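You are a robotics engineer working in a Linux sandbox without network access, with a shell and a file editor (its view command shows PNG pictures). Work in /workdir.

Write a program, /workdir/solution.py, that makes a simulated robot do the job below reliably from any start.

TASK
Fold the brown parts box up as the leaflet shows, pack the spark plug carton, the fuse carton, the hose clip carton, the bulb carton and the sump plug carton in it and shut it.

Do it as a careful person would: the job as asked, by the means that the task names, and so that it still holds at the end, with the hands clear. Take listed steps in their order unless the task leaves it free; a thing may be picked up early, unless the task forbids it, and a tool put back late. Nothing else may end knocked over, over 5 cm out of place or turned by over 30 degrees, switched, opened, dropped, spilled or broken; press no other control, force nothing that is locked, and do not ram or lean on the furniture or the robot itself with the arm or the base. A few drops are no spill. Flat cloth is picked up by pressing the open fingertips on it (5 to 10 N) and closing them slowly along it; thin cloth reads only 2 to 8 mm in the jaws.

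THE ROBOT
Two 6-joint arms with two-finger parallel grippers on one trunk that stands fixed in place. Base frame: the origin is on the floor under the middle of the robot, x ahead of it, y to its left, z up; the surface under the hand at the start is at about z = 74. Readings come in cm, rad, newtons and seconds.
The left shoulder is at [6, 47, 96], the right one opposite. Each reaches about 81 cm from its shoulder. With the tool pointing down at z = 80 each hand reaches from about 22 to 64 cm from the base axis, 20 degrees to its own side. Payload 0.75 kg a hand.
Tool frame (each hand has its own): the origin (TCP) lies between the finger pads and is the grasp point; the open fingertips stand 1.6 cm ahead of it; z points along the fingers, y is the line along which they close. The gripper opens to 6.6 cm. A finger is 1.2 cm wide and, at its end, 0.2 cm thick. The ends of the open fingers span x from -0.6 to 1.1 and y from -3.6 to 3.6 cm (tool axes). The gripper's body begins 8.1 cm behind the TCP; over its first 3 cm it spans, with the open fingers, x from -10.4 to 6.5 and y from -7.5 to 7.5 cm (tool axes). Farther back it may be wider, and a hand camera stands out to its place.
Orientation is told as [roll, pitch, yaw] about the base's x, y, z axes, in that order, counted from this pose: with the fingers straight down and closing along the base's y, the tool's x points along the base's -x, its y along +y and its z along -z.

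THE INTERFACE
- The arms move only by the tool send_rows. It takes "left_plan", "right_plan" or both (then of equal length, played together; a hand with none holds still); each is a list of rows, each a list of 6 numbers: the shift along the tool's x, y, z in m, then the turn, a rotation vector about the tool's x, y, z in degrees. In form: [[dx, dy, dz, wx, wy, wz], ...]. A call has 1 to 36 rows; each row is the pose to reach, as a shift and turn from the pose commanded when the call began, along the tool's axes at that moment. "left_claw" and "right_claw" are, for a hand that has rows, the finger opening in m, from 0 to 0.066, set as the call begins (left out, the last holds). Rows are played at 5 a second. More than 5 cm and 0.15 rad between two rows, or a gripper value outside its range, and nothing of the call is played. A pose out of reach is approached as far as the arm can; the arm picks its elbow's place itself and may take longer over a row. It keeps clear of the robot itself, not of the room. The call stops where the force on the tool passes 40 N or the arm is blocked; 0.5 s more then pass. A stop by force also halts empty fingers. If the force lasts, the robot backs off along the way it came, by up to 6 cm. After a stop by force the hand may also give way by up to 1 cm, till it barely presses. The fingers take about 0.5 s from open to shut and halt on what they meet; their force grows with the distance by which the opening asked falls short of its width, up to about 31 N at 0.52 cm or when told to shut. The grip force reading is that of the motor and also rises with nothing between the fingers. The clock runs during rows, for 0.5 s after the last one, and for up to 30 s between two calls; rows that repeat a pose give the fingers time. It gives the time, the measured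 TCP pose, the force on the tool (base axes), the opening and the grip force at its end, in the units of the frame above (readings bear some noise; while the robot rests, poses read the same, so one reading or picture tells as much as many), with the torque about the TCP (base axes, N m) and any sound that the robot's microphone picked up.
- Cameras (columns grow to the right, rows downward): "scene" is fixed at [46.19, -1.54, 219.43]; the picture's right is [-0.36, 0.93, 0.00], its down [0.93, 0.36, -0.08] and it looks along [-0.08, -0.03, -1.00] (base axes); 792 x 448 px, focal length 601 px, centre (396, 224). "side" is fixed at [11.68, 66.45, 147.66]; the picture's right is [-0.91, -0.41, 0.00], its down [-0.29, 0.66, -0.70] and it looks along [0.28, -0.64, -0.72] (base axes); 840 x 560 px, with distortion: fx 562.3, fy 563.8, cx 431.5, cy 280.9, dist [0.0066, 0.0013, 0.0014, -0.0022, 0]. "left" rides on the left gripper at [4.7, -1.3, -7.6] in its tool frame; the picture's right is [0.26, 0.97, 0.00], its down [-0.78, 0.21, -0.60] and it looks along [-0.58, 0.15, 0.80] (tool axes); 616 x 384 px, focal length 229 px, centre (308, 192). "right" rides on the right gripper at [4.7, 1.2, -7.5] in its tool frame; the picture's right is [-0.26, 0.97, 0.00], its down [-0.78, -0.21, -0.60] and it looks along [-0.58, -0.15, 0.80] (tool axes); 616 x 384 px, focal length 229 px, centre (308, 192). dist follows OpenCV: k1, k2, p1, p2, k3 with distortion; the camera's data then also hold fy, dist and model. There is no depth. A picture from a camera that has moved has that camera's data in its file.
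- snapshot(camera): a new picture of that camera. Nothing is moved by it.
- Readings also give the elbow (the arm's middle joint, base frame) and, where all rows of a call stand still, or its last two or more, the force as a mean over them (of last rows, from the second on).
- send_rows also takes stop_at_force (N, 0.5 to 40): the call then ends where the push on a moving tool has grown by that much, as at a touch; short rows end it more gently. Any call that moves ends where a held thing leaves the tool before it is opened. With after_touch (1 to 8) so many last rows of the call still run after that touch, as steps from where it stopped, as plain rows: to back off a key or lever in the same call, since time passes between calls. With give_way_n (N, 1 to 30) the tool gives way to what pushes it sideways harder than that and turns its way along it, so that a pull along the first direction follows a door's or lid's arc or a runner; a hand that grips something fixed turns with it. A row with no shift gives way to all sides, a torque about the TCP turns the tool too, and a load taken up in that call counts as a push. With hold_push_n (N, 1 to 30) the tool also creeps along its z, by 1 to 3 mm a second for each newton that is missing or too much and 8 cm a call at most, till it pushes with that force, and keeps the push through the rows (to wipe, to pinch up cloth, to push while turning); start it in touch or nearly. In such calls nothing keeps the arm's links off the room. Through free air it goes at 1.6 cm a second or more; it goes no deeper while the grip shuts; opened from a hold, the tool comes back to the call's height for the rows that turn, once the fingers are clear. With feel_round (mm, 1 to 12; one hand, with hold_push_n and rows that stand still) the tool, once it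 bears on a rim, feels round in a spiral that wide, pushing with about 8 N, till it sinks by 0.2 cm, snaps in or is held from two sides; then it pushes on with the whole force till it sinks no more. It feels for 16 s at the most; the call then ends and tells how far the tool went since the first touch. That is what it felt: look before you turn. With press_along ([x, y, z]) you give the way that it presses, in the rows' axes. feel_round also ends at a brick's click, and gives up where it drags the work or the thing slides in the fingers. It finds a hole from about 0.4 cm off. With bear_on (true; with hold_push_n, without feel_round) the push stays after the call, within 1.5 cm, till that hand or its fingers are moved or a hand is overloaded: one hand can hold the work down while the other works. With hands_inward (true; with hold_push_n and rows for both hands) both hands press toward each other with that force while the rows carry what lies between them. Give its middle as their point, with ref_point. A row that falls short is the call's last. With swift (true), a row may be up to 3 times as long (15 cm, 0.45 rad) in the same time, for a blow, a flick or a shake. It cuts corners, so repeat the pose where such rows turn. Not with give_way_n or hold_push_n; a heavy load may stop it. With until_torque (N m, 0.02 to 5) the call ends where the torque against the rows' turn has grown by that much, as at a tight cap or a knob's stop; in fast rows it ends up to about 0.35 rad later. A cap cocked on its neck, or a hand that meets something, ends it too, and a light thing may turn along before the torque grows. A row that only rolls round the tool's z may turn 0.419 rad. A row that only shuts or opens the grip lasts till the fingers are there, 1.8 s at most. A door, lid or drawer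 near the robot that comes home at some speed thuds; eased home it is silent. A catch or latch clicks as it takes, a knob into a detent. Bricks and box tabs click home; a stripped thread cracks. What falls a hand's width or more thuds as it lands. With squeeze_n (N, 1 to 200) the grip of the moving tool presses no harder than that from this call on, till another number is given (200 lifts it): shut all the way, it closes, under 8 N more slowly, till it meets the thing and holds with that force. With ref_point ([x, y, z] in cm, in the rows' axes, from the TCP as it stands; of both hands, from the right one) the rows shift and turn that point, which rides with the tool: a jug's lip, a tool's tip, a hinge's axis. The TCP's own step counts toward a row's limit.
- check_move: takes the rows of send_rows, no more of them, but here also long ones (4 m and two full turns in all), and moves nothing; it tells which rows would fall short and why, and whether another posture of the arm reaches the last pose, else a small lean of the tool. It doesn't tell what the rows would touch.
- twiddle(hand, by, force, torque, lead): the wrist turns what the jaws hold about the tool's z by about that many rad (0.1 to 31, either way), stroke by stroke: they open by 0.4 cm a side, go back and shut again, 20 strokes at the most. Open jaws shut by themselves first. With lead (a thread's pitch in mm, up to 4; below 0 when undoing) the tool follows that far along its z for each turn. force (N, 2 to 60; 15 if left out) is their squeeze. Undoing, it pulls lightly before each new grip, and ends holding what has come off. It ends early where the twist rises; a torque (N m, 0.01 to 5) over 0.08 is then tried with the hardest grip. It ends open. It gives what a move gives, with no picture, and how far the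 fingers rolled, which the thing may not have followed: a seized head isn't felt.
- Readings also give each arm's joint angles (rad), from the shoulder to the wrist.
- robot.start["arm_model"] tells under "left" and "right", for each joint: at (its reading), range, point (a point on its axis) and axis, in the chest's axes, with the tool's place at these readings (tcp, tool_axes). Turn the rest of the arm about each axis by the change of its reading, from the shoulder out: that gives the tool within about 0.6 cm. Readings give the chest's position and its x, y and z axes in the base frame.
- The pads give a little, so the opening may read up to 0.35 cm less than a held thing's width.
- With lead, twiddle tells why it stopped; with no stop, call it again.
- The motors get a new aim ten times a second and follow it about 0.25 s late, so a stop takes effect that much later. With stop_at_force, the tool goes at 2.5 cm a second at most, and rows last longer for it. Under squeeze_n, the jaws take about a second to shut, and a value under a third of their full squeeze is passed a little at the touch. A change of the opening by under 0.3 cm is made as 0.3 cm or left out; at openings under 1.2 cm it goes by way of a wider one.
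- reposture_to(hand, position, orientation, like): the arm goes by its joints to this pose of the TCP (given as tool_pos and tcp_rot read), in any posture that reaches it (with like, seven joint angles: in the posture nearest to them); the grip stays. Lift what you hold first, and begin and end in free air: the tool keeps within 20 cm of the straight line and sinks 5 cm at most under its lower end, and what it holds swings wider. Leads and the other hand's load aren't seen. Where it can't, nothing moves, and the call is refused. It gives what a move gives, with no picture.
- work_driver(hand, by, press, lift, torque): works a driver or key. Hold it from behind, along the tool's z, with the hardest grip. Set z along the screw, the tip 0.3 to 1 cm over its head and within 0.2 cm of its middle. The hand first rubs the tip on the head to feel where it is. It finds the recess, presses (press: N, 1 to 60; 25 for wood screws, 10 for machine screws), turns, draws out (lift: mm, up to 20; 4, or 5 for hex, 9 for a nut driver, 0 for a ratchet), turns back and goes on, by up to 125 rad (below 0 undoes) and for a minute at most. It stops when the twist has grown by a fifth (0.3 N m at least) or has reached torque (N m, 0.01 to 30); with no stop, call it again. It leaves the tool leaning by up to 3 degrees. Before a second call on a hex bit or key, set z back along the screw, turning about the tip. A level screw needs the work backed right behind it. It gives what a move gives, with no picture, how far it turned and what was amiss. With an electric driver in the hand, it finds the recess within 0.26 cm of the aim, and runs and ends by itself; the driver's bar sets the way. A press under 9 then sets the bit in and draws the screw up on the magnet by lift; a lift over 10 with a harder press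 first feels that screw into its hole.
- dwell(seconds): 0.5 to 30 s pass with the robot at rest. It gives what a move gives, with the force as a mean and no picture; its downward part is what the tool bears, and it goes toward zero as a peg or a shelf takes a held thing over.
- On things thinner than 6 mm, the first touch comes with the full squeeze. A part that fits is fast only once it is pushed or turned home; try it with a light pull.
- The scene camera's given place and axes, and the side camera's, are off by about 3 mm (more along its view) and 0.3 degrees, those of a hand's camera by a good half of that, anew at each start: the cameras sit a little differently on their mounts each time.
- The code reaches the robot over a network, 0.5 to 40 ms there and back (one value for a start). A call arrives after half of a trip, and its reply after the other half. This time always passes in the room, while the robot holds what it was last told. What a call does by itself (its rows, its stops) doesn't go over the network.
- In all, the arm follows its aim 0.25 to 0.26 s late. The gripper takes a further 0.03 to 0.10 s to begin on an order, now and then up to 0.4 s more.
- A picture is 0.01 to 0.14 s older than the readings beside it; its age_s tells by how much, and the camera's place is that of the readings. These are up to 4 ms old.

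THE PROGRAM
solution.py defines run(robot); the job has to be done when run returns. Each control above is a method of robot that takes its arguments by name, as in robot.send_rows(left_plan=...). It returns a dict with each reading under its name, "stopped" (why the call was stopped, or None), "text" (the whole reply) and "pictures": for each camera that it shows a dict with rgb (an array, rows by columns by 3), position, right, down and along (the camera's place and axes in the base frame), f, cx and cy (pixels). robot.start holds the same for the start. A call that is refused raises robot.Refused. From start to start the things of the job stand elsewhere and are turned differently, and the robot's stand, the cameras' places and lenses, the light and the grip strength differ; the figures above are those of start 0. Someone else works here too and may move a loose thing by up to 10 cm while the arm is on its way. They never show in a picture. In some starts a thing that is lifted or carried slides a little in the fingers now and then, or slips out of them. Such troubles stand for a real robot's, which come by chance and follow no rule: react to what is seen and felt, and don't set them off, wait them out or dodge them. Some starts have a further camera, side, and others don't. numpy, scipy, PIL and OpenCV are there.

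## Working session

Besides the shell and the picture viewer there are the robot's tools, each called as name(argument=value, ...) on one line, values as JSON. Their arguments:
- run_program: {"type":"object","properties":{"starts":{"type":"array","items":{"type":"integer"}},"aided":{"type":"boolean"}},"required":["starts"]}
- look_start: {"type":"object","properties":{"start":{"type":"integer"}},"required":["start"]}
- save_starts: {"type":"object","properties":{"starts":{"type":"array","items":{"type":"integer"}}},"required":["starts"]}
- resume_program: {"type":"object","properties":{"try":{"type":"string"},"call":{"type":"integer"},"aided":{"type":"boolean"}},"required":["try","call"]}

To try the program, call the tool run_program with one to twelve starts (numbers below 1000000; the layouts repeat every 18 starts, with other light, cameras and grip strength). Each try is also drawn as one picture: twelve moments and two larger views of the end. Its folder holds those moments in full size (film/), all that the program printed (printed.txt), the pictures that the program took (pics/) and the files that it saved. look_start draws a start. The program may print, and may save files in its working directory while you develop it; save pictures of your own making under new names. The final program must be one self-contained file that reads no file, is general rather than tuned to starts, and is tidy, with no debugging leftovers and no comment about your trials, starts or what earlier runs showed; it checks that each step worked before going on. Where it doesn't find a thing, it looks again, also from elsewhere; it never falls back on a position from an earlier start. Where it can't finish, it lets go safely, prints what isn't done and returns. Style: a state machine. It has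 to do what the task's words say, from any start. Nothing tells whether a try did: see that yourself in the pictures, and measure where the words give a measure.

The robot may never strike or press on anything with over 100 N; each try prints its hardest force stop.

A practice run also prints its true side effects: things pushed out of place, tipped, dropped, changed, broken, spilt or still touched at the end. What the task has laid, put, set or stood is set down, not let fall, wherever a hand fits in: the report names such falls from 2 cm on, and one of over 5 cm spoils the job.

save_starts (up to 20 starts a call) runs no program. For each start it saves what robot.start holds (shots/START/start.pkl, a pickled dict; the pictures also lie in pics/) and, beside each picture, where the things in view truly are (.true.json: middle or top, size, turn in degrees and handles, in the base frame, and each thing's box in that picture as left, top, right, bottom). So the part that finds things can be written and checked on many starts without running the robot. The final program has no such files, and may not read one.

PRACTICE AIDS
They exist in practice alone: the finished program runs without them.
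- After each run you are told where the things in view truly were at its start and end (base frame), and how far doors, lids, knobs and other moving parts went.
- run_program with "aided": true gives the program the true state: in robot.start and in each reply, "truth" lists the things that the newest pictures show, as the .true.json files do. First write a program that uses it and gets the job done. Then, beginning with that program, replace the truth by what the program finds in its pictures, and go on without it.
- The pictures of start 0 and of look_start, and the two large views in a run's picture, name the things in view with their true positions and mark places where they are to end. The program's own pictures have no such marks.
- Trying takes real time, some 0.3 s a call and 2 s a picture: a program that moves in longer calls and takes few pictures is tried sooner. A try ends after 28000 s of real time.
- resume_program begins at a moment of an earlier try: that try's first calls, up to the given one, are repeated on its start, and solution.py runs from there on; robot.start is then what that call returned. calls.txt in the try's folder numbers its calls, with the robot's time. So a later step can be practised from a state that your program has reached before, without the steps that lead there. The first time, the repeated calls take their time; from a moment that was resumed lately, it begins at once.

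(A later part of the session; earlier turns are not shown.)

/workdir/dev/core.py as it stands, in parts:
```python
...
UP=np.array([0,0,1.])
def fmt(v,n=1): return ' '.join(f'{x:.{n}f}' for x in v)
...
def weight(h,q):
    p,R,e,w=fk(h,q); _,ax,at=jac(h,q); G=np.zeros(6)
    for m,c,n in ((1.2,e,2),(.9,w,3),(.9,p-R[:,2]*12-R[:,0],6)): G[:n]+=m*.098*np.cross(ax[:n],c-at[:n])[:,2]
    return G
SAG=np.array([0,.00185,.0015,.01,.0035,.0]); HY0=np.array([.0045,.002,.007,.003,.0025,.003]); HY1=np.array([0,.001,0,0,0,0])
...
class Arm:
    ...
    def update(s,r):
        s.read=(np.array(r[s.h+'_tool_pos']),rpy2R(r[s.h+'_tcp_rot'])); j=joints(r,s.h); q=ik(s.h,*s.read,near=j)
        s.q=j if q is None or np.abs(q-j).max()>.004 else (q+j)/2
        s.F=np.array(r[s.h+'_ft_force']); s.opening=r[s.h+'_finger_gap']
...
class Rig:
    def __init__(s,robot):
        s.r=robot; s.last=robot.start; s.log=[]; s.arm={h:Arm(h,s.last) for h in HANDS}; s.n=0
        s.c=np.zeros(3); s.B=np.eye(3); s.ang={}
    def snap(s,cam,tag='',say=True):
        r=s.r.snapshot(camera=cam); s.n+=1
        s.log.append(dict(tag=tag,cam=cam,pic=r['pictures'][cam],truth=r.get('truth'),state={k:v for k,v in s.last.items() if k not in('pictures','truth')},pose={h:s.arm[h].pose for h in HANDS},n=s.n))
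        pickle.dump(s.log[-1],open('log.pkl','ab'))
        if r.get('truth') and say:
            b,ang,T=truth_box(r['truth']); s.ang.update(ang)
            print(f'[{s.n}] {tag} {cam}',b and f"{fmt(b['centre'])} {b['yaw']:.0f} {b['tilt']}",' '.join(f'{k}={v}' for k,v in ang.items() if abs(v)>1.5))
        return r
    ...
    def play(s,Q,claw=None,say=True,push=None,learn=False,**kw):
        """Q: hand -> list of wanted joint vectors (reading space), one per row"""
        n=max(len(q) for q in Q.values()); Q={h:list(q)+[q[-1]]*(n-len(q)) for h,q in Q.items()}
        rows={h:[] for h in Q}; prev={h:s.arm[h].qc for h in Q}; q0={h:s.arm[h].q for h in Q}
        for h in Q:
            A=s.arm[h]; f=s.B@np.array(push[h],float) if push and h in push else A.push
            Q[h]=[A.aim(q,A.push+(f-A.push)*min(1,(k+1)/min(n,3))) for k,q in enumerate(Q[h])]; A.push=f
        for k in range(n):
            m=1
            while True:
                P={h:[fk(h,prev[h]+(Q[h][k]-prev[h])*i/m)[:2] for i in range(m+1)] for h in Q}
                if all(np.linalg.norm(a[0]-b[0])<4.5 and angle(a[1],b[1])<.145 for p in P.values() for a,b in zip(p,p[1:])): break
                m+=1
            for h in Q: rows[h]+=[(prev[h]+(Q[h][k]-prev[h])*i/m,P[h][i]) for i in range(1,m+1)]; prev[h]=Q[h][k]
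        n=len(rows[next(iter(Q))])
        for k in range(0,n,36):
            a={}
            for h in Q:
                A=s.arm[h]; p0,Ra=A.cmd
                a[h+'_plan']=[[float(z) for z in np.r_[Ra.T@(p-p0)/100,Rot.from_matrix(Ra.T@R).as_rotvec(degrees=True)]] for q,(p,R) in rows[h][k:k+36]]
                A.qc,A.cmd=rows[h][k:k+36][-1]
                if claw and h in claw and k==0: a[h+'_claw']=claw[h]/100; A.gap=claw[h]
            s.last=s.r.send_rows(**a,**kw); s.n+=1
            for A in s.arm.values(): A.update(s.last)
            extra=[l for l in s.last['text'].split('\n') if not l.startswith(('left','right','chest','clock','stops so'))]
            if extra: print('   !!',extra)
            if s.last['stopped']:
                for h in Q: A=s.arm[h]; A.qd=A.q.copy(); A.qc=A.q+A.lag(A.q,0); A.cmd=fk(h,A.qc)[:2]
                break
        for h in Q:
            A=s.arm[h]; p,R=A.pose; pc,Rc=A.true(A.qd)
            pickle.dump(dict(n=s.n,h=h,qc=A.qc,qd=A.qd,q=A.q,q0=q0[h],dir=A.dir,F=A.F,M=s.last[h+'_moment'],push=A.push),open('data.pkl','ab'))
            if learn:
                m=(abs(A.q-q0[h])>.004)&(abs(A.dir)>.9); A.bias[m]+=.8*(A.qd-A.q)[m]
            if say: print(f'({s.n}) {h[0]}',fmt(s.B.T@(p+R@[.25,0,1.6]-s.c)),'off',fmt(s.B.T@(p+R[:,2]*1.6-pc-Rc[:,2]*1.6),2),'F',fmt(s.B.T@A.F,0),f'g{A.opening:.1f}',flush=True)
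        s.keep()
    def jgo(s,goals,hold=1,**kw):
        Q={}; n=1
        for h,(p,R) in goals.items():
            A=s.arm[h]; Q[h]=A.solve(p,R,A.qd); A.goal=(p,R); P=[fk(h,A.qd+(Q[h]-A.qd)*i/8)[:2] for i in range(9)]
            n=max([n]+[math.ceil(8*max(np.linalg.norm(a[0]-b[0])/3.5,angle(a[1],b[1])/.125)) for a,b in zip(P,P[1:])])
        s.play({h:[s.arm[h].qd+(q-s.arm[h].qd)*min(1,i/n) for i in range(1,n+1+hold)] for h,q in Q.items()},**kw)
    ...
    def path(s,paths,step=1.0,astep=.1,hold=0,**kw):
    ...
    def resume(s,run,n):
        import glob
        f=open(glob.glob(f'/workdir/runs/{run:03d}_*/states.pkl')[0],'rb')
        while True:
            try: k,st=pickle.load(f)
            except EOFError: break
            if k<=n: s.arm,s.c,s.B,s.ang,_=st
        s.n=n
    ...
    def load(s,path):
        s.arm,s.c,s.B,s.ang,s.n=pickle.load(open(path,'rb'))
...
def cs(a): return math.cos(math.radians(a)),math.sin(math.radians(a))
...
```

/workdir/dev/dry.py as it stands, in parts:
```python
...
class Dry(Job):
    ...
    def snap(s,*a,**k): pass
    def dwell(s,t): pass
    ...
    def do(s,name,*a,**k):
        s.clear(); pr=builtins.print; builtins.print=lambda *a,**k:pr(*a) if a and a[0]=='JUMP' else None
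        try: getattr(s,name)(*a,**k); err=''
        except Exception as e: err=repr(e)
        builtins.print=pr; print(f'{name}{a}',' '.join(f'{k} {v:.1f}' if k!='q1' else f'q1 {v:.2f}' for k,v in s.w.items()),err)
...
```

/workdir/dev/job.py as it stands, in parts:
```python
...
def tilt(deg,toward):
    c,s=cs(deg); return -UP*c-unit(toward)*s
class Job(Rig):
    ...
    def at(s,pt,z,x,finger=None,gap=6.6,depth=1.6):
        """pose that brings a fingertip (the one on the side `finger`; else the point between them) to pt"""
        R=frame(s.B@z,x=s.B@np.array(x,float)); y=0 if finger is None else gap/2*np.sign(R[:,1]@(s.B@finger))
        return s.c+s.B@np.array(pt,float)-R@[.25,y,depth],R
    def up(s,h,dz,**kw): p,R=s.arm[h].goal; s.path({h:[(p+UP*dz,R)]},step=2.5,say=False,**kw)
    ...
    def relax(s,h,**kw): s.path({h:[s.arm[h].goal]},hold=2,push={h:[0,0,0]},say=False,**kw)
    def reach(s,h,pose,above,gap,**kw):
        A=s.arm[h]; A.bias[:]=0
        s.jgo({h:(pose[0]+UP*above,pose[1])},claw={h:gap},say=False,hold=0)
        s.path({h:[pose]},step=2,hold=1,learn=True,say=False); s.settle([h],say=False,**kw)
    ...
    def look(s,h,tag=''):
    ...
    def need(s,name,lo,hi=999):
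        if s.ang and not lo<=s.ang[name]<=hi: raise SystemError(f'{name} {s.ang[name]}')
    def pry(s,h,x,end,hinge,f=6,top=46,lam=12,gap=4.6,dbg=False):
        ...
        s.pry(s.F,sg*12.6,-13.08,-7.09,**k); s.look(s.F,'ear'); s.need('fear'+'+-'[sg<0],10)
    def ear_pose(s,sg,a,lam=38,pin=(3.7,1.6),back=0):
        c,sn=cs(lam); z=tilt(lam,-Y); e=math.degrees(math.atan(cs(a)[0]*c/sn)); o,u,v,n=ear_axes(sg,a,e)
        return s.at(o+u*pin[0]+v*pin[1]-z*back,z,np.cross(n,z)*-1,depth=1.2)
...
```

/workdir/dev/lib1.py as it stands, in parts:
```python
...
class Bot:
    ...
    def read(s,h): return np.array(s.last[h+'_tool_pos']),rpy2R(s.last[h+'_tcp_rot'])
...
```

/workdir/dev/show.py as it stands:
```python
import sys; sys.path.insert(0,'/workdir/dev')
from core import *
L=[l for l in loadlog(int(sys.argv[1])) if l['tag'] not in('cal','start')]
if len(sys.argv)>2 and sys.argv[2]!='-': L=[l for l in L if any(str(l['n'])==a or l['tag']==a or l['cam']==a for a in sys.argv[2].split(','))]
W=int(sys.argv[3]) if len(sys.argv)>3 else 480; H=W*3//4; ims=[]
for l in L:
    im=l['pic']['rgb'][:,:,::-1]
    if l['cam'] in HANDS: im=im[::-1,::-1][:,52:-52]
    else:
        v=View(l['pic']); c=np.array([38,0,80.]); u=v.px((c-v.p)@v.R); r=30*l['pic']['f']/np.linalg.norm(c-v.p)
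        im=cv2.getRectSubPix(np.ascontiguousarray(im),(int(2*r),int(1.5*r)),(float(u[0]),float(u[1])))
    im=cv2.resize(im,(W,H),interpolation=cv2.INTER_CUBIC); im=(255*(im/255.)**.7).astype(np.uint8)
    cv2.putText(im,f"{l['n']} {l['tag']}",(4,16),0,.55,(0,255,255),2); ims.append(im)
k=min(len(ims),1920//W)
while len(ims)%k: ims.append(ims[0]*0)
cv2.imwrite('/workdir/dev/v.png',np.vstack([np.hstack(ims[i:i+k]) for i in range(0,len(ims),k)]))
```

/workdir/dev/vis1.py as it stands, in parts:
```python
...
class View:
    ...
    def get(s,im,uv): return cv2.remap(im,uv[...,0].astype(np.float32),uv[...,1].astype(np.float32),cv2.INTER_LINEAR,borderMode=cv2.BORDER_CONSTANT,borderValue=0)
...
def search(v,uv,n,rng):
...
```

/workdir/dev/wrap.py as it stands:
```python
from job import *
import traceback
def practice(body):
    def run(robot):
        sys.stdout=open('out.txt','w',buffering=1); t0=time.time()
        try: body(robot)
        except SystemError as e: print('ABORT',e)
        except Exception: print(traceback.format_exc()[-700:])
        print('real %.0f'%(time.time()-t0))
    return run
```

```bash
cd /workdir; cat runs/019*/out.txt
```

```text
(42) l 12.6 -11.4 0.7 off 0.04 -0.07 0.03 F 2 -5 7 g4.7
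(43) l 12.9 -10.5 0.7 off 0.28 0.30 0.07 F 1 -9 5 g4.7
(44) l 13.0 -10.4 1.1 off 0.36 0.40 -0.08 F -0 -8 -1 g4.8
(45) l 13.0 -10.3 2.3 off 0.36 0.36 -0.06 F -1 -5 -2 g4.7
  held 4.5
[46] pry left 40.0 3.9 74.1 179 0 fear+=15.1
(47) l 13.0 -9.7 3.7 off 0.36 0.29 -0.09 F -1 -3 0 g4.7
  held 2.6
[48] pry left 40.0 3.9 74.1 179 0 fear+=30.1
(51) l 12.6 -11.5 0.7 off 0.04 -0.13 0.03 F 3 -4 7 g4.7
(52) l 13.1 -10.2 0.9 off 0.48 0.64 0.25 F 1 -7 0 g4.7
(53) l 13.0 -10.1 1.4 off 0.43 0.73 0.18 F -0 -4 -2 g4.7
(54) l 13.1 -9.8 2.4 off 0.51 0.86 0.09 F -0 -3 -2 g4.7
  held 2.2
[55] pry left 40.0 3.9 74.1 179 0 fear+=25.4
(58) l 12.6 -11.4 0.7 off -0.02 -0.10 0.07 F 1 -4 4 g4.7
(59) l 13.0 -10.0 0.9 off 0.41 0.82 0.25 F 2 -5 2 g4.7
(60) l 13.1 -9.9 1.4 off 0.45 0.92 0.22 F -0 -4 -1 g4.7
(61) l 13.2 -9.6 2.6 off 0.65 1.01 0.19 F 1 -0 -3 g4.7
  held -0.5
[62] pry left 40.0 3.9 74.1 179 0 fear+=27.9
(65) l 12.6 -11.5 0.7 off 0.04 -0.14 0.06 F 3 -4 7 g4.7
(66) l 13.1 -10.0 0.8 off 0.48 0.81 0.14 F 1 -4 1 g4.7
(67) l 13.1 -9.9 1.4 off 0.49 0.95 0.18 F -0 -3 -2 g4.7
(68) l 13.3 -9.6 2.5 off 0.65 1.04 0.15 F -1 -1 -2 g4.7
  held 0.2
[69] pry left 40.0 3.9 74.1 179 0 fear+=27.6
[72] ear left 40.0 3.9 74.1 179 0 fear+=11.5
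(74) l 13.8 -9.5 2.1 off -0.10 -0.37 -0.19 F 2 -4 1 g4.7
(77) l 13.7 -7.8 1.2 off -0.14 0.06 0.10 F 2 -4 8 g0.2
(78) l 13.5 -7.8 1.8 off 0.07 0.05 -0.18 F 2 4 -6 g0.2
(79) l 12.5 -8.0 2.9 off -0.01 -0.07 -0.01 F 5 -0 -3 g0.2
(80) l 11.0 -8.4 3.6 off -0.28 -0.18 0.17 F 6 2 -3 g0.2
(81) l 10.0 -8.8 3.6 off -0.27 -0.36 0.06 F 7 -2 2 g0.2
(82) l 9.6 -8.7 3.5 off -0.00 -0.39 -0.01 F 4 -6 6 g0.2
[84] raised left 40.0 3.9 74.1 179 0 side+=107.7 fear+=-20.6
(88) l 6.7 -2.8 4.4 off -0.29 -0.28 -0.03 F 4 -1 0 g6.6
(89) l 5.3 -2.9 4.1 off -0.40 -0.35 -0.09 F 3 -1 1 g6.6
   a110 f3.0 e-0.41
(90) l 4.2 -2.8 3.7 off -0.28 -0.26 0.08 F 4 -3 3 g6.6
   a130 f2.0 e-0.16
(91) l 3.8 -2.6 3.1 off 0.11 -0.08 0.27 F 6 -4 8 g6.6
   a146 f1.4 e0.29
(92) l 3.8 -2.6 3.0 off 0.06 -0.05 0.18 F 5 -2 7 g6.6
   a146 f2.9 e0.19
(93) l 3.7 -2.6 2.9 off -0.01 -0.09 0.10 F 5 -3 8 g6.6
   a146 f3.9 e0.08
[95] creased left 40.0 3.9 74.1 179 0 side+=141.7 fear+=-17.0 bear+=-14.5
[99] off left 40.0 3.9 74.1 179 0 side+=84.0 fear+=-2.7
(105) l -12.6 -11.4 0.7 off 0.04 -0.06 0.02 F 4 -3 2 g4.6
(106) l -12.3 -10.6 0.8 off 0.25 0.25 0.08 F 2 -13 4 g4.7
(107) l -12.4 -10.5 1.1 off 0.20 0.32 -0.06 F -1 -10 -2 g4.7
(108) l -12.5 -10.3 2.4 off 0.14 0.34 0.05 F -1 -8 0 g4.7
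  held 7.3
[109] pry left 40.0 3.8 74.1 179 0 side+=84.0 fear-=16.3
(110) l -12.5 -9.4 4.3 off 0.14 0.58 0.42 F -2 -7 2 g4.7
  held 7.0
[111] pry left 40.0 3.8 74.1 179 0 side+=84.0 fear-=35.2
(112) l -12.4 -8.6 5.2 off 0.24 0.42 0.14 F -1 -6 4 g4.7
  held 6.9
[113] pry left 40.0 3.8 74.1 179 0 side+=84.0 fear-=47.8
[116] ear left 40.0 3.8 74.1 179 0 side+=84.0 fear-=20.2
(118) l -14.0 -9.2 2.4 off -0.13 -0.08 0.04 F 3 -1 0 g4.6
(121) l -14.0 -7.8 1.2 off -0.16 0.06 0.15 F 5 -2 3 g0.2
(122) l -13.7 -7.8 1.9 off -0.27 0.06 -0.11 F -8 2 -6 g0.2
(123) l -12.8 -7.9 2.9 off -0.23 0.05 -0.04 F -9 1 -5 g0.2
(124) l -11.4 -8.2 3.5 off -0.09 0.03 0.03 F -7 0 -2 g0.2
(125) l -10.3 -8.4 3.5 off 0.02 -0.00 -0.04 F -7 0 -2 g0.2
(126) l -9.7 -8.4 3.5 off -0.10 -0.06 -0.05 F -5 1 -2 g0.2
[128] raised left 40.0 3.8 74.1 179 0 side+=84.0 side-=106.9 fear-=-21.2
    fit 24 255 0.27 40.24 4.13 73.85 178.6
(132) l -6.7 -2.1 4.3 off 0.31 0.37 -0.12 F -5 2 -1 g6.6
(133) l -5.5 -2.2 4.1 off 0.22 0.31 -0.09 F -6 2 -2 g6.6
   a110 f3.0 e-0.24
(134) l -4.5 -2.3 3.8 off 0.02 0.21 0.20 F -6 2 -1 g6.6
   a130 f2.5 e0.11
(135) l -4.2 -2.3 3.5 off -0.44 0.22 0.69 F -5 1 6 g6.6
   a146 f2.8 e0.82
(136) l -4.0 -2.3 3.4 off -0.32 0.22 0.56 F -7 3 3 g6.6
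   a146 f5.2 e0.64
(137) l -3.9 -2.3 3.2 off -0.18 0.18 0.43 F -7 1 4 g6.6
   a146 f7.1 e0.46
(138) l -3.8 -2.3 3.2 off -0.08 0.20 0.38 F -9 2 5 g6.6
   a146 f8.5 e0.36
(139) l -3.8 -2.4 3.1 off -0.04 0.15 0.31 F -10 1 6 g6.6
   a146 f9.6 e0.28
[141] creased left 40.0 3.8 74.1 179 0 side+=83.9 side-=146.0 fear-=-27.4 bear-=-26.8
[145] off left 40.0 3.8 74.1 179 0 side+=83.9 side-=86.6 fear-=-3.3 bear-=-11.5
(149) l -5.2 -7.3 2.1 off 0.15 0.35 0.06 F 2 -2 1 g0.0
[150] 90 left 40.0 3.8 74.1 179 0 side+=83.9 side-=91.6 fear-=88.6 bear-=-11.5
(151) l -5.7 -4.9 2.2 off 0.03 0.27 0.19 F 3 -1 1 g0.0
   a120 f1.5 e-0.21
(152) l -6.5 -3.7 2.0 off 0.12 0.09 -0.05 F 3 -3 1 g0.0
   a140 f0.0 e0.03
[154] creased left 40.0 3.8 74.1 179 0 side+=83.9 side-=83.1 fear-=136.1 bear-=-11.5
[157] off left 40.0 3.8 74.1 179 0 side+=83.9 side-=82.8 fear-=80.3 bear-=-11.5
(160) l 5.8 -7.7 1.9 off 0.39 0.02 -0.13 F 1 -2 1 g0.0
[161] 90 left 40.0 3.8 74.1 179 0 side+=90.8 side-=82.8 fear+=85.5 bear-=-11.5
(162) l 6.2 -5.0 1.9 off 0.52 0.19 -0.10 F 2 -3 1 g0.0
   a120 f1.5 e-0.43
(163) l 6.8 -3.9 1.9 off 0.13 -0.08 -0.13 F 0 -2 1 g0.0
   a140 f0.6 e-0.05
[165] creased left 40.0 3.8 74.1 179 0 side+=79.0 side-=82.8 fear+=142.5 fear-=80.2 bear-=-11.5
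[168] off left 40.0 3.8 74.1 179 0 side+=79.0 side-=82.8 fear+=84.3 fear-=80.2 bear-=-11.5
[169]  scene 40.0 3.8 74.1 179 0 side+=79.0 side-=82.8 fear+=84.3 fear-=80.2 bear-=-11.5
[170]  side 40.0 3.8 74.1 179 0 side+=79.0 side-=82.8 fear+=84.3 fear-=80.2 bear-=-11.5
real 488
```

```bash
cd /workdir; python dev/show.py 19 72,116,145,168,169,170 560
```

```text
(no output)
```

View /workdir/dev/v.png

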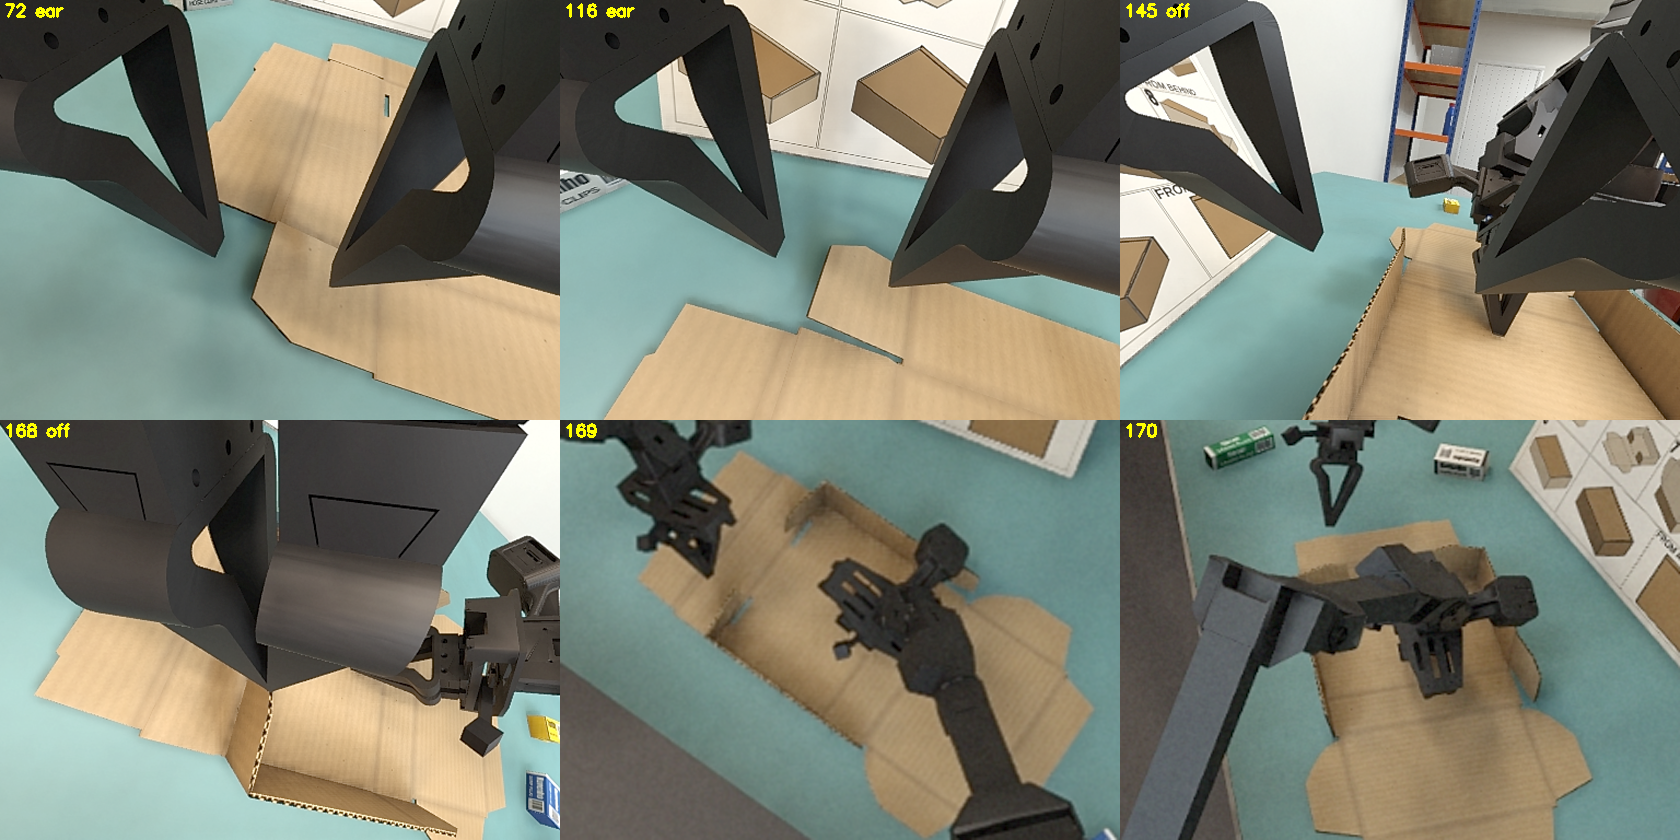

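```bash
cd /workdir; python - <<'E'
s=open('dev/job.py').read()
a=s.index("    def pry"); b=s.index("    def ear_pose")
s=s[:a]+'''    def pry(s,h,x,end,hinge,f=6,top=46,lam=12,gap=4.6,curl=0,dbg=False):
        A=s.arm[h]; d=np.sign(hinge-end); L=abs(hinge-end); z=tilt(lam,-d*Y); T=lambda y,hh:s.at([x,y,hh],z,X,-d*Y,gap)
        s.reach(h,T(end-d*.8,1.2),8,gap)
        s.path({h:[T(end-d*.5,.2)]},hold=1,step=.6,push={h:[0,0,-1]},say=False)
        s.path({h:[T(end,.2)]},hold=2,step=.3,push={h:[0,d*f,-1]},say=dbg)
        s.path({h:[T(end,.7)]},step=.08,push={h:[0,d*f,0]},say=False)
        for a in (top/3,top*2/3,top):
            c,sn=cs(a); r=L*cs(curl*a/2)[0]; s.path({h:[T(hinge-d*r*c,.3+r*sn)]},step=.35,push={h:[0,d*f*c,-f*sn]},say=dbg)
            if dbg: s.snap(h,'pry')
        s.relax(h); s.path({h:[T(end-d*1.5,.3+r*sn)]},say=False)
    def lift_ear(s,sg,**k):
        s.pry(s.F,sg*12.6,-13.08,-7.09,**k); s.look(s.F,'ear'); s.need('fear'+'+-'[sg<0],10)
'''+s[b:]
s+='''    def chain(s,x,a,phi,u=3.):
        d=lambda a:np.array([0,-cs(a)[0],cs(a)[1]])
        return np.array([x,-7.42,.15])+5.3*d(a)+.68*d(a+.52*phi)+u*d(a+phi)-.15*d(a+phi+90)
    def raise_front(s):
        F=s.F; z=tilt(52,-Y); T=lambda p:s.at(p,z,X)
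        s.jgo({F:T([0,-20.5,4])},claw={F:0},say=False); s.path({F:[T([0,-19.5,.9])]},hold=1,learn=True)
        s.path({F:[T([0,-17.5,.7]),T([0,-16.5,1.2])]},step=.4,push={F:[0,2,0]}); s.snap(F,'under')
        for a0,a in ((5,30),(30,60),(60,85)):
            s.path({F:[T(s.chain(0,b,b*.7)) for b in np.linspace(a0,a,5)[1:]]},step=.7,push={F:[0,3*cs(a*1.5)[1],3*cs(a*1.5)[0]]}); s.snap(F,'up')
        s.dwell(3)
        s.path({F:[T(s.chain(0,b,b*.7)) for b in (75,60,45,35)]+[T([0,-16.5,6.5])]},push={F:[0,0,0]},say=False); s.look(F,'off')
    def roll_front(s,x=5.6,u=3.):
        F=s.F
        def T(phi,a=90,out=0):
            lam=(180-phi)/2; low=np.array([x,-7.57,5.45-u]); gap=np.linalg.norm(s.chain(x,90,phi,u)-low)
            return s.at(s.chain(x,a,phi*min(1,a/90),u)-Y*out,tilt(lam,-Y),X,Y,gap),gap
        P,gap=T(60,40,2.5); s.path({F:[P]},claw={F:gap},step=2,hold=1)
        s.path({F:[T(60,a)[0] for a in (40,50,60,70,80,90)]},step=.7,hold=1,push={F:[0,4,-2]}); s.snap(F,'both')
        for phi in (80,100,115,130,145,160,172):
            P,gap=T(phi); s.path({F:[P]},claw={F:gap},step=.6,astep=.06,hold=1,push={F:[0,5,-4]}); s.snap(F,'curl')
        s.path({F:[T(180)[0]]},claw={F:0},hold=5,push={F:[0,5,-1]}); s.snap(F,'shut')
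        s.dwell(2); s.path({F:[T(180)[0]]},claw={F:4},hold=3,push={F:[0,0,0]}); s.up(F,8); s.look(F,'off')
'''
open('dev/job.py','w').write(s)
E
cat > solution.py <<'E'
import sys; sys.path.insert(0,'/workdir/dev')
from wrap import *
@practice
def run(robot):
    g=Job(robot); g.resume(19,170)
    g.pry(g.F,0,-18.57,-7.42,top=36,curl=.85,dbg=True); g.look(g.F,'pried'); g.need('front',3)
    g.raise_front(); g.need('front',25); g.roll_front()
    g.snap('side')
E
cd dev; cat > t.py <<'E'
from dry import *
g=Dry(state=(19,170))
g.do('pry',g.F,0,-18.57,-7.42,top=36,curl=.85); g.do('raise_front'); g.do('roll_front')
E
python t.py
```

```text
pry('left', 0, -18.57, -7.42) apart 9.5 low 7.7 plat 14.7 leaf 43.4 q1 0.57 roll 0.4 q4 0.6 wall 6.2 
raise_front() apart 6.6 low 0.2 plat 15.2 leaf 47.6 q1 0.69 roll 1.1 q4 0.8 wall 8.4 
roll_front() apart 2.1 low 2.1 plat 10.2 leaf 42.3 q1 0.63 roll 1.2 q4 0.5 wall 5.6 
```

```bash
cd /workdir; python - <<'E'
s=open('dev/job.py').read()
s=s.replace("F=s.F; z=tilt(52,-Y); T=lambda p:s.at(p,z,X)","F=s.F; z=tilt(48,-Y); T=lambda p:s.at(np.array(p)+X*2.5,z,X,-Y,3.4)").replace("claw={F:0},say=False); s.path({F:[T([0,-19.5,.9])]}","claw={F:3.4},say=False); s.path({F:[T([0,-19.5,.9])]}")
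open('dev/job.py','w').write(s)
E
cd dev; python t.py
```

```text
pry('left', 0, -18.57, -7.42) apart 9.5 low 7.7 plat 14.7 leaf 43.4 q1 0.57 roll 0.4 q4 0.6 wall 6.2 
raise_front() apart 3.5 low 2.3 plat 13.4 leaf 43.6 q1 0.59 roll 1.0 q4 0.7 wall 8.6 
roll_front() apart 2.1 low 2.1 plat 10.2 leaf 40.4 q1 0.63 roll 1.2 q4 0.5 wall 5.6 
```

resume_program(try="019_start2", call=170, aided=true)

```text
start 2: the program ran to its end; ended at 338 s after 53 calls; force stops 0; side effects: kit box is still touched; kit box inner is still touched; picture: runs/020_start2/film.png
truly, at the start (base frame, cm): brown parts box middle [41.0, 2.0, 74.1], turned 172.0 degrees; spark plug carton middle [27.0, 41.8, 75.1], turned 19.0 degrees; brown parts box inside top [40.9, 1.8, 74.3], turned 172.0 degrees; fuse carton middle [42.8, 44.6, 75.0], turned 35.0 degrees; hose clip carton middle [54.2, 31.7, 75.2], turned 151.0 degrees; bulb carton middle [44.2, -41.0, 75.1], turned -85.0 degrees; sump plug carton middle [33.6, -35.9, 75.1], turned 161.0 degrees; brown parts box back wall middle [39.5, -8.0, 74.1], turned to -0.0 degrees (shut 90.0, open 0.0); brown parts box right back ear middle [26.9, -6.1, 74.1], turned to 0.0 degrees (shut 90.0, open 0.0); brown parts box right side middle [28.3, 3.8, 74.1], turned to 0.0 degrees (shut 90.0, open 0.0); brown parts box lid middle [38.2, -17.5, 74.1], turned to -0.0 degrees (shut 90.0, open 0.0); brown parts box right lid wing middle [26.5, -16.1, 74.1], turned to 0.0 degrees (shut 90.0, open 0.0); brown parts box inner wall middle [43.3, 17.8, 74.1], turned to -0.0 degrees (shut 90.0, open 0.0); brown parts box right front ear middle [29.7, 13.7, 74.1], turned to -0.0 degrees (shut 90.0, open 0.0); brown parts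 box wall top middle [42.9, 14.9, 74.1], turned to -0.0 degrees (shut 90.0, open 0.0); brown parts box left back ear middle [52.2, -9.8, 74.1], turned to 0.0 degrees (shut 90.0, open 0.0)
truly, at the end (base frame, cm): brown parts box middle [38.8, 1.1, 74.2], turned 179.0 degrees; spark plug carton middle [27.0, 41.8, 75.1], turned 19.0 degrees; brown parts box inside top [38.8, 0.9, 74.3], turned 179.0 degrees; fuse carton middle [42.8, 44.6, 75.0], turned 35.0 degrees; hose clip carton middle [54.2, 31.7, 75.2], turned 151.0 degrees; bulb carton middle [44.2, -41.0, 75.1], turned -85.0 degrees; sump plug carton middle [33.6, -35.9, 75.1], turned 161.0 degrees; brown parts box inner wall middle [39.0, 12.0, 82.0], turned to 1.7 degrees (shut 90.0, open 0.0); brown parts box wall top middle [39.0, 10.9, 79.3], turned to 1.8 degrees (shut 90.0, open 0.0); brown parts box right front ear middle [30.7, 8.9, 77.6], turned to 79.5 degrees (shut 90.0, open 0.0); brown parts box front wall middle [39.0, 9.7, 76.6], turned to 64.4 degrees (shut 90.0, open 0.0); brown parts box left side middle [49.9, 0.9, 76.7], turned to 70.1 degrees (shut 90.0, open 0.0); brown parts box back wall middle [38.6, -9.0, 74.1], turned to 0.1 degrees (shut 90.0, open 0.0); brown parts box left front ear middle [47.3, 8.5, 77.7], turned to 80.1 degrees (shut 90.0, open 0.0); brown parts box right side middle [27.8, 1.3, 76.7], turned to 70.6 degrees (shut 90.0, open 0.0); brown parts box left back ear middle [50.2, -9.1, 76.4], turned to -11.4 degrees (shut 90.0, open 0.0)
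truly, parts that move: brown parts box back wall turns from 90 (shut) to 0 (open) degrees: -0 at the start, -0.6 to 0.2 on the way, 0.1 at the end; brown parts box right back ear turns from 90 (shut) to 0 (open) degrees: 0 at the start, -14.5 to 0.2 on the way, -0.6 at the end; brown parts box right side turns from 90 (shut) to 0 (open) degrees: 0 at the start, 0 to 141.7 on the way, 70.6 at the end; brown parts box lid turns from 90 (shut) to 0 (open) degrees: -0 at the start, -0.1 to -0 on the way, -0.1 at the end; brown parts box right lid wing turns from 90 (shut) to 0 (open) degrees: 0 at the start, 0 to 0 on the way, 0 at the end; brown parts box inner wall turns from 90 (shut) to 0 (open) degrees: -0 at the start, -2.8 to 12.5 on the way, 1.7 at the end; brown parts box right front ear turns from 90 (shut) to 0 (open) degrees: -0 at the start, -20.7 to 142.5 on the way, 79.5 at the end; brown parts box wall top turns from 90 (shut) to 0 (open) degrees: -0 at the start, -3.3 to 14.7 on the way, 1.8 at the end
```

```bash
cd /workdir; cat runs/020*/out.txt
```

```text
(176) l 0.2 -16.0 0.7 off 0.17 0.29 0.04 F 3 -11 5 g4.7
(178) l 0.2 -15.7 3.1 off 0.17 0.31 0.01 F -2 -8 -2 g4.7
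[179] pry left 40.0 3.8 74.1 179 0 front=7.1 top=6.0 inner=5.4 side+=79.0 side-=82.7 fear+=84.3 fear-=80.2 bear-=-11.5
(180) l 0.2 -14.9 5.1 off 0.19 0.26 -0.10 F -2 -7 -0 g4.7
[181] pry left 40.0 3.8 74.1 179 0 front=12.9 top=12.1 inner=11.1 side+=79.0 side-=82.7 fear+=84.3 fear-=80.2 bear-=-11.5
(182) l 0.4 -13.5 7.1 off 0.37 0.42 -0.04 F -1 -4 -1 g4.7
[183] pry left 40.0 3.8 74.1 179 0 front=25.9 top=13.7 inner=12.5 side+=79.0 side-=82.7 fear+=84.3 fear-=80.2 bear-=-11.5
[186] pried left 40.0 3.8 74.1 179 0 front=6.6 side+=79.0 side-=82.7 fear-=80.2 bear-=-11.5
(188) l 2.4 -18.3 2.2 off -0.12 0.08 0.06 F 1 -0 1 g3.4
(189) l 2.6 -15.1 2.5 off 0.08 0.25 0.04 F 0 -1 -2 g3.4
[190] under left 40.0 3.8 74.1 179 0 front=12.4 side+=79.0 side-=82.7 fear+=84.2 fear-=80.2 bear-=-11.5
(191) l 2.7 -13.1 6.7 off 0.18 0.33 -0.01 F 0 -2 -3 g3.4
[192] up left 40.0 3.8 74.1 179 0 front=34.4 top=5.9 inner=4.7 side+=79.0 side-=82.7 fear+=84.2 fear-=80.2 bear-=-11.5
(193) l 2.8 -8.1 9.8 off 0.26 0.45 0.14 F -0 -3 1 g3.4
[194] up left 40.0 3.8 74.1 179 0 front=74.6 top=5.9 inner=4.7 side+=79.0 side-=80.7 fear+=85.8 fear-=86.2 bear-=-11.5
(195) l 2.3 -4.5 9.1 off -0.18 -0.39 -0.12 F 2 -7 3 g3.4
[196] up left 40.0 3.8 74.1 179 0 front=97.2 top=14.7 inner=10.2 side+=77.9 side-=75.2 fear+=137.7 fear-=127.2 bear-=-11.5
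[199] off left 40.0 3.8 74.1 179 0 front=50.0 side+=72.4 side-=69.8 fear+=84.3 bear-=-11.4
    fit 101 255 0.38 39.89 4.16 74.13 179.1
(200) l 5.5 -17.2 4.3 off -0.11 0.04 0.07 F -0 0 1 g6.0
(201) l 5.9 -6.2 4.9 off 0.35 -0.15 -0.19 F 3 -10 5 g6.1
[202] both left 40.0 3.8 74.1 179 0 front=77.7 top=-2.6 inner=-2.2 side+=72.4 side-=69.8 fear+=85.2 fear-=84.7 bear-=-11.4
   !! ['stopped in row 3 (left hand): the held thing left the tool; the commanded pose is now the measured one']
(203) l 5.8 -6.0 4.6 off -0.00 -0.00 -0.00 F 1 -2 1 g5.5
[204] curl left 40.0 3.8 74.1 179 0 front=79.3 side+=72.4 side-=69.9 fear+=85.8 fear-=85.3 bear-=-11.4
(205) l 7.0 -4.7 3.8 off 1.36 1.04 -0.19 F -0 -1 -2 g4.8
[206] curl left 39.7 2.9 74.1 -175 0 front=67.4 side+=72.4 side-=70.0 fear+=84.2 fear-=80.3 bear-=-11.4
(207) l 6.9 -4.7 3.4 off 1.35 1.10 -0.11 F -0 -1 -2 g4.2
[208] curl left 39.7 2.3 74.1 -174 0 front=54.4 side+=72.4 side-=70.1 fear+=84.0 fear-=80.2 bear-=-11.4
(209) l 7.0 -4.9 3.0 off 1.38 1.11 -0.15 F 1 -2 1 g3.5
[210] curl left 39.7 2.0 74.2 -174 0 front=57.3 side+=72.4 side-=70.1 fear+=83.3 fear-=80.1 bear-=-11.4
(211) l 6.9 -5.0 2.8 off 1.31 1.23 -0.04 F 2 -1 2 g2.8
[212] curl left 39.6 1.8 74.1 -173 0 front=61.7 side+=72.4 side-=70.1 fear+=78.9 fear-=80.1 bear-=-11.4
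(213) l 6.8 -5.2 2.6 off 1.21 1.39 0.00 F 1 -2 1 g1.9
[214] curl left 39.4 1.9 74.2 -175 0 front=67.9 top=3.1 inner=2.6 side+=71.5 side-=70.1 fear+=81.1 fear-=80.6 bear-=-11.4
(215) l 6.7 -5.3 2.7 off 1.08 1.59 0.21 F 0 -0 3 g1.3
[216] curl left 39.2 2.0 74.2 -177 0 front=75.2 top=3.1 inner=2.3 side+=70.8 side-=70.1 fear+=83.9 fear-=83.7 bear-=-11.4
(217) l 6.7 -5.4 2.8 off 1.12 1.70 0.35 F 1 -1 1 g0.6
[218] shut left 38.6 2.3 74.2 179 0 front=87.5 top=-1.8 inner=-2.0 side+=70.6 side-=70.1 fear+=88.6 fear-=88.6 bear-=-11.4
(220) l 5.7 -6.4 2.6 off 0.06 0.65 0.15 F -0 -0 1 g4.0
[222] off left 38.8 1.1 74.2 179 0 front=64.5 top=1.8 inner=1.7 side+=70.6 side-=70.1 fear+=79.5 fear-=80.1 bear-=-11.4
[223]  side 38.8 1.1 74.2 179 0 front=64.4 top=1.8 inner=1.7 side+=70.6 side-=70.1 fear+=79.5 fear-=80.1 bear-=-11.4
real 149
```

```bash
cd /workdir/dev; cat > t.py <<'E'
from core import *
np.set_printoptions(precision=4)
def data(run):
    import glob
    f=open(glob.glob(f'/workdir/runs/{run:03d}_*/data.pkl')[0],'rb'); L=[]
    while True:
        try: L.append(pickle.load(f))
        except EOFError: return L
for d in data(20):
    if d['n'] in (171,185,187,198,200,202,203,221):
        G=weight('left',d['q']); lag=SAG*G+d['dir']*(HY0+HY1*abs(G))
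        print(d['n'],d['qc']-d['q']-lag,d['dir'].round(1),SAG*G)
E
python t.py; sed -n 1,3p ../runs/020*/calls.txt | cut -c1-300; grep -n "^20[23]" ../runs/020*/calls.txt | cut -c1-400
```

```text
171 [ 0.004   0.0016 -0.0067 -0.0065  0.0043  0.0093] [-1. -1. -1. -1. -1.  1.] [ 0.     -0.017  -0.0067  0.0006 -0.0005 -0.    ]
185 [-0.0002 -0.0001 -0.0022  0.0001  0.0022 -0.003 ] [-1. -1.  1.  1. -1. -1.] [ 0.     -0.0172 -0.0063  0.0005 -0.0005 -0.    ]
187 [ 0.0024 -0.0021  0.0006  0.0054 -0.003  -0.0028] [-1.  1.  1.  1.  1. -1.] [ 0.     -0.0154 -0.004   0.0023  0.0013 -0.    ]
198 [ 0.0014 -0.0021  0.0001  0.005   0.0002 -0.0024] [-1. -1.  1. -1.  1. -1.] [ 0.     -0.0155 -0.0048  0.0026  0.0011 -0.    ]
200 [ 0.001  -0.0008  0.0006  0.0002  0.0008 -0.0027] [-1.  1.  1.  1.  1. -1.] [ 0.     -0.0148 -0.0025  0.0016  0.002  -0.    ]
203 [-0.0045  0.011   0.007   0.003   0.0025 -0.003 ] [ 1. -1. -1. -1. -1.  1.] [ 0.     -0.0166 -0.0042  0.0019  0.0015 -0.    ]
221 [-0.0059 -0.0001 -0.0088 -0.0023  0.0082  0.0029] [ 1. -1. -1. -1.  1.  1.] [ 0.     -0.0191 -0.0071 -0.0007 -0.0002  0.    ]
1 1.5 s reposture_to
2 3.6 s reposture_to
3 3.6 s snapshot
202:202 320.1 s snapshot
203:203 321.5 s send_rows
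```

```bash
cd /workdir; python - <<'E'
s=open('dev/job.py').read()
a=s.index("    def raise_front")
s=s[:a]+'''    def curl_front(s,x=2.5,top=103):
        F=s.F; z=tilt(45,-Y); T=lambda p:s.at(p,z,X,-Y,4.6)
        def G(a,phi,back=0):
            z=tilt(90-a-phi,-Y); n=tilt(-a-phi,Y)*-1
            return s.at(s.chain(x,a,phi,2.9+back)+np.array([0,cs(a+phi)[1],cs(a+phi)[0]])*.15,z,X,depth=1.2)
        s.jgo({F:T([x,-20.5,4])},claw={F:4.6},say=False); s.path({F:[T([x,-19.5,.9])]},hold=1,learn=True,say=False)
        s.path({F:[T([x,-17.6,.8]),T(s.chain(x,12,12,3.7))]},step=.5,push={F:[0,1.5,0]})
        s.path({F:[G(27,18,1.2)]},claw={F:1.6},step=.5,hold=1)
        s.path({F:[G(27,18)]},step=.4,hold=1,push={F:[0,0,0]}); s.path({F:[G(27,18)]},claw={F:0},hold=3); s.snap(F,'grip')
        C=[(27,18),(20,45),(14,75),(10,top)]
        for (a0,p0),(a,p) in zip(C,C[1:]):
            s.path({F:[G(a0+(a-a0)*k,p0+(p-p0)*k) for k in (.33,.67,1)]},step=.5,astep=.08,push={F:[0,6,-3]}); s.snap(F,'curl')
        s.dwell(7); s.snap(F,'held')
        s.path({F:[G(10,p) for p in (90,75,60)]},push={F:[0,0,0]},say=False); s.path({F:[G(10,60,1),G(10,60,5)]},claw={F:4.9},step=1,say=False); s.look(F,'off')
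    def roll_front(s,x=5.6,u=3.):
        F=s.F; low=np.array([x,-7.57,5.45-u])
        def T(a,phi,out=0,dz=0):
            p=max(phi,90); gap=np.linalg.norm(s.chain(x,90,p,u)-low)
            return s.at(s.chain(x,a,phi,u)-Y*out+UP*dz,tilt((180-p)/2,-Y),X,Y,gap),gap
        P,gap=T(14,58,4); s.path({F:[T(14,58,5,5)[0],P]},claw={F:gap},step=2,hold=1)
        C=[(14,58),(40,75),(65,85),(88,90)]
        for (a0,p0),(a,p) in zip(C,C[1:]):
            s.path({F:[T(a0+(a-a0)*k,p0+(p-p0)*k)[0] for k in (0,.33,.67,1)]},step=.7,push={F:[0,3*cs(a+45)[1],3*cs(a+45)[0]]}); s.snap(F,'up')
        for phi in (105,120,135,148,160,172):
            P,gap=T(90,phi); s.path({F:[P]},claw={F:gap},step=.6,astep=.06,hold=1,push={F:[0,3,-3]}); s.snap(F,'curl')
        s.path({F:[T(90,180)[0]]},claw={F:0},hold=5,push={F:[0,3,-1]}); s.snap(F,'shut')
        s.dwell(2); s.path({F:[T(90,180)[0]]},claw={F:4},hold=3,push={F:[0,0,0]}); s.up(F,8); s.look(F,'off')
    def nudge(s,sg):
        F=s.F; z=tilt(30,-Y); T=lambda x,h=4.2:s.at([sg*x,-3.5,h],z,X)
        s.jgo({F:T(13.5,9)},claw={F:0},say=False); s.path({F:[T(13.2),T(10.3)]},step=1,hold=2,push={F:[-sg*1,0,0]}); s.snap(F,'nudge')
        s.path({F:[T(13),T(13,9)]},step=1.5,push={F:[0,0,0]},say=False)
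'''
open('dev/job.py','w').write(s)
s=open('dev/core.py').read()
s=s.replace("        rows={h:[] for h in Q};","        want=dict(Q); idx=[]; rows={h:[] for h in Q};")
s=s.replace("prev[h]=Q[h][k]\n","prev[h]=Q[h][k]\n            idx+=[k]*m\n")
s=s.replace("""A.cmd=fk(h,A.qc)[:2]
                break""","""A.cmd=fk(h,A.qc)[:2]
                if 'left the tool' in s.last['text']:
                    j=idx[k+int(re.search(r'in row (\\d+)',s.last['text'])[1])-1]
                    return s.play({h:q[j:] for h,q in want.items()},say=say,**kw)
                break""")
s=s.replace("import sys\n","import sys,re\n")
s=s.replace("' '.join(f'{k}={v}' for k,v in ang.items() if abs(v)>1.5))","' '.join(f'{k}={v:.0f}' for k,v in ang.items() if abs(v-s.told.get(k,0))>1.5)); s.told.update({k:v for k,v in ang.items() if abs(v-s.told.get(k,0))>1.5})")
s=s.replace("s.B=np.eye(3); s.ang={}","s.B=np.eye(3); s.ang={}; s.told={}")
s=s.replace("print(f'[{s.n}] {tag} {cam}',b and f\"{fmt(b['centre'])} {b['yaw']:.0f} {b['tilt']}\",","w=b and f\"{fmt(b['centre'][:2])} {b['yaw']:.0f} {b['tilt']}\"; same=w==s.told.get('w'); s.told['w']=w\n            print(f'[{s.n}] {tag}','' if same else w,")
open('dev/core.py','w').write(s)
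E
cat > solution.py <<'E'
import sys; sys.path.insert(0,'/workdir/dev')
from wrap import *
@practice
def run(robot):
    g=Job(robot); g.resume(20,186)
    g.curl_front(); g.need('top',12); g.roll_front()
    g.snap('side')
E
cd dev; cat > t.py <<'E'
from dry import *
g=Dry(state=(20,186))
g.do('curl_front'); g.do('roll_front'); g.do('nudge',1); g.do('nudge',-1)
E
python t.py
```

```text
curl_front() apart 1.0 low 3.3 plat 13.3 leaf 42.8 q1 0.76 roll 1.0 q4 0.6 wall 3.6 
roll_front() apart 2.1 low 3.8 plat 10.2 leaf 39.4 q1 0.63 roll 1.0 q4 0.5 wall 5.6 
nudge(1,) apart 6.2 low 8.1 plat 2.8 leaf 31.6 q1 0.46 roll 0.8 q4 0.4 wall 5.5 
nudge(-1,) apart 0.4 low 8.1 plat 8.5 leaf 55.1 q1 0.97 roll 0.3 q4 0.5 wall 5.5 
```

```bash
cd /workdir; sed -i 's/def curl_front(s,x=2.5/def curl_front(s,x=5.6/' dev/job.py; cd dev; python t.py
```

```text
curl_front() apart 2.3 low 3.3 plat 10.2 leaf 39.7 q1 0.71 roll 1.0 q4 0.5 wall 3.6 
roll_front() apart 2.1 low 3.8 plat 10.2 leaf 39.4 q1 0.63 roll 1.0 q4 0.5 wall 5.6 
nudge(1,) apart 6.2 low 8.1 plat 2.8 leaf 31.6 q1 0.46 roll 0.8 q4 0.4 wall 5.5 
nudge(-1,) apart 0.4 low 8.1 plat 8.5 leaf 55.1 q1 0.97 roll 0.3 q4 0.5 wall 5.5 
```

resume_program(try="020_start2", call=186, aided=true)

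```text
start 2: the program ran to its end; ended at 347 s after 44 calls; force stops 0; side effects: kit box is still touched; picture: runs/021_start2/film.png
truly, at the start (base frame, cm): brown parts box middle [41.0, 2.0, 74.1], turned 172.0 degrees; spark plug carton middle [27.0, 41.8, 75.1], turned 19.0 degrees; brown parts box inside top [40.9, 1.8, 74.3], turned 172.0 degrees; fuse carton middle [42.8, 44.6, 75.0], turned 35.0 degrees; hose clip carton middle [54.2, 31.7, 75.2], turned 151.0 degrees; bulb carton middle [44.2, -41.0, 75.1], turned -85.0 degrees; sump plug carton middle [33.6, -35.9, 75.1], turned 161.0 degrees; brown parts box back wall middle [39.5, -8.0, 74.1], turned to -0.0 degrees (shut 90.0, open 0.0); brown parts box right back ear middle [26.9, -6.1, 74.1], turned to 0.0 degrees (shut 90.0, open 0.0); brown parts box right side middle [28.3, 3.8, 74.1], turned to 0.0 degrees (shut 90.0, open 0.0); brown parts box lid middle [38.2, -17.5, 74.1], turned to -0.0 degrees (shut 90.0, open 0.0); brown parts box right lid wing middle [26.5, -16.1, 74.1], turned to 0.0 degrees (shut 90.0, open 0.0); brown parts box inner wall middle [43.3, 17.8, 74.1], turned to -0.0 degrees (shut 90.0, open 0.0); brown parts box right front ear middle [29.7, 13.7, 74.1], turned to -0.0 degrees (shut 90.0, open 0.0); brown parts box wall top middle [42.9, 14.9, 74.1], turned to -0.0 degrees (shut 90.0, open 0.0); brown parts box left back ear middle [52.2, -9.8, 74.1], turned to 0.0 degrees (shut 90.0, open 0.0)
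truly, at the end (base frame, cm): brown parts box middle [40.0, 3.8, 74.1], turned 179.0 degrees; spark plug carton middle [27.0, 41.8, 75.1], turned 19.0 degrees; brown parts box inside top [40.0, 3.6, 74.3], turned 179.0 degrees; fuse carton middle [42.8, 44.6, 75.0], turned 35.0 degrees; hose clip carton middle [54.2, 31.7, 75.2], turned 151.0 degrees; bulb carton middle [44.2, -41.0, 75.1], turned -85.0 degrees; sump plug carton middle [33.6, -35.9, 75.1], turned 161.0 degrees; brown parts box back wall middle [39.9, -6.3, 74.2], turned to 0.2 degrees (shut 90.0, open 0.0); brown parts box right front ear middle [32.3, 11.3, 77.3], turned to 84.3 degrees (shut 90.0, open 0.0); brown parts box left side middle [50.5, 3.7, 76.8], turned to 82.8 degrees (shut 90.0, open 0.0); brown parts box inner wall middle [40.2, 15.7, 78.2], turned to 1.5 degrees (shut 90.0, open 0.0); brown parts box right side middle [29.4, 3.9, 76.8], turned to 79.3 degrees (shut 90.0, open 0.0); brown parts box left back ear middle [50.9, -6.3, 76.7], turned to -11.4 degrees (shut 90.0, open 0.0); brown parts box front wall middle [40.1, 13.8, 74.6], turned to 9.3 degrees (shut 90.0, open 0.0); brown parts box left front ear middle [47.7, 11.3, 77.1], turned to 80.3 degrees (shut 90.0, open 0.0); brown parts box wall top middle [40.2, 16.4, 75.4], turned to 91.6 degrees (shut 90.0, open 0.0)
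truly, parts that move: brown parts box back wall turns from 90 (shut) to 0 (open) degrees: -0 at the start, -0 to 0.2 on the way, 0.2 at the end; brown parts box right back ear turns from 90 (shut) to 0 (open) degrees: 0 at the start, -0.6 to 0 on the way, -0.6 at the end; brown parts box right side turns from 90 (shut) to 0 (open) degrees: 0 at the start, 0 to 79.3 on the way, 79.3 at the end; brown parts box lid turns from 90 (shut) to 0 (open) degrees: -0 at the start, -0 to -0 on the way, -0 at the end; brown parts box right lid wing turns from 90 (shut) to 0 (open) degrees: 0 at the start, 0 to 0 on the way, 0 at the end; brown parts box inner wall turns from 90 (shut) to 0 (open) degrees: -0 at the start, -0.2 to 14.4 on the way, 1.5 at the end; brown parts box right front ear turns from 90 (shut) to 0 (open) degrees: -0 at the start, -0 to 102.2 on the way, 84.3 at the end; brown parts box wall top turns from 90 (shut) to 0 (open) degrees: -0 at the start, -0.5 to 153.3 on the way, 91.6 at the end
```

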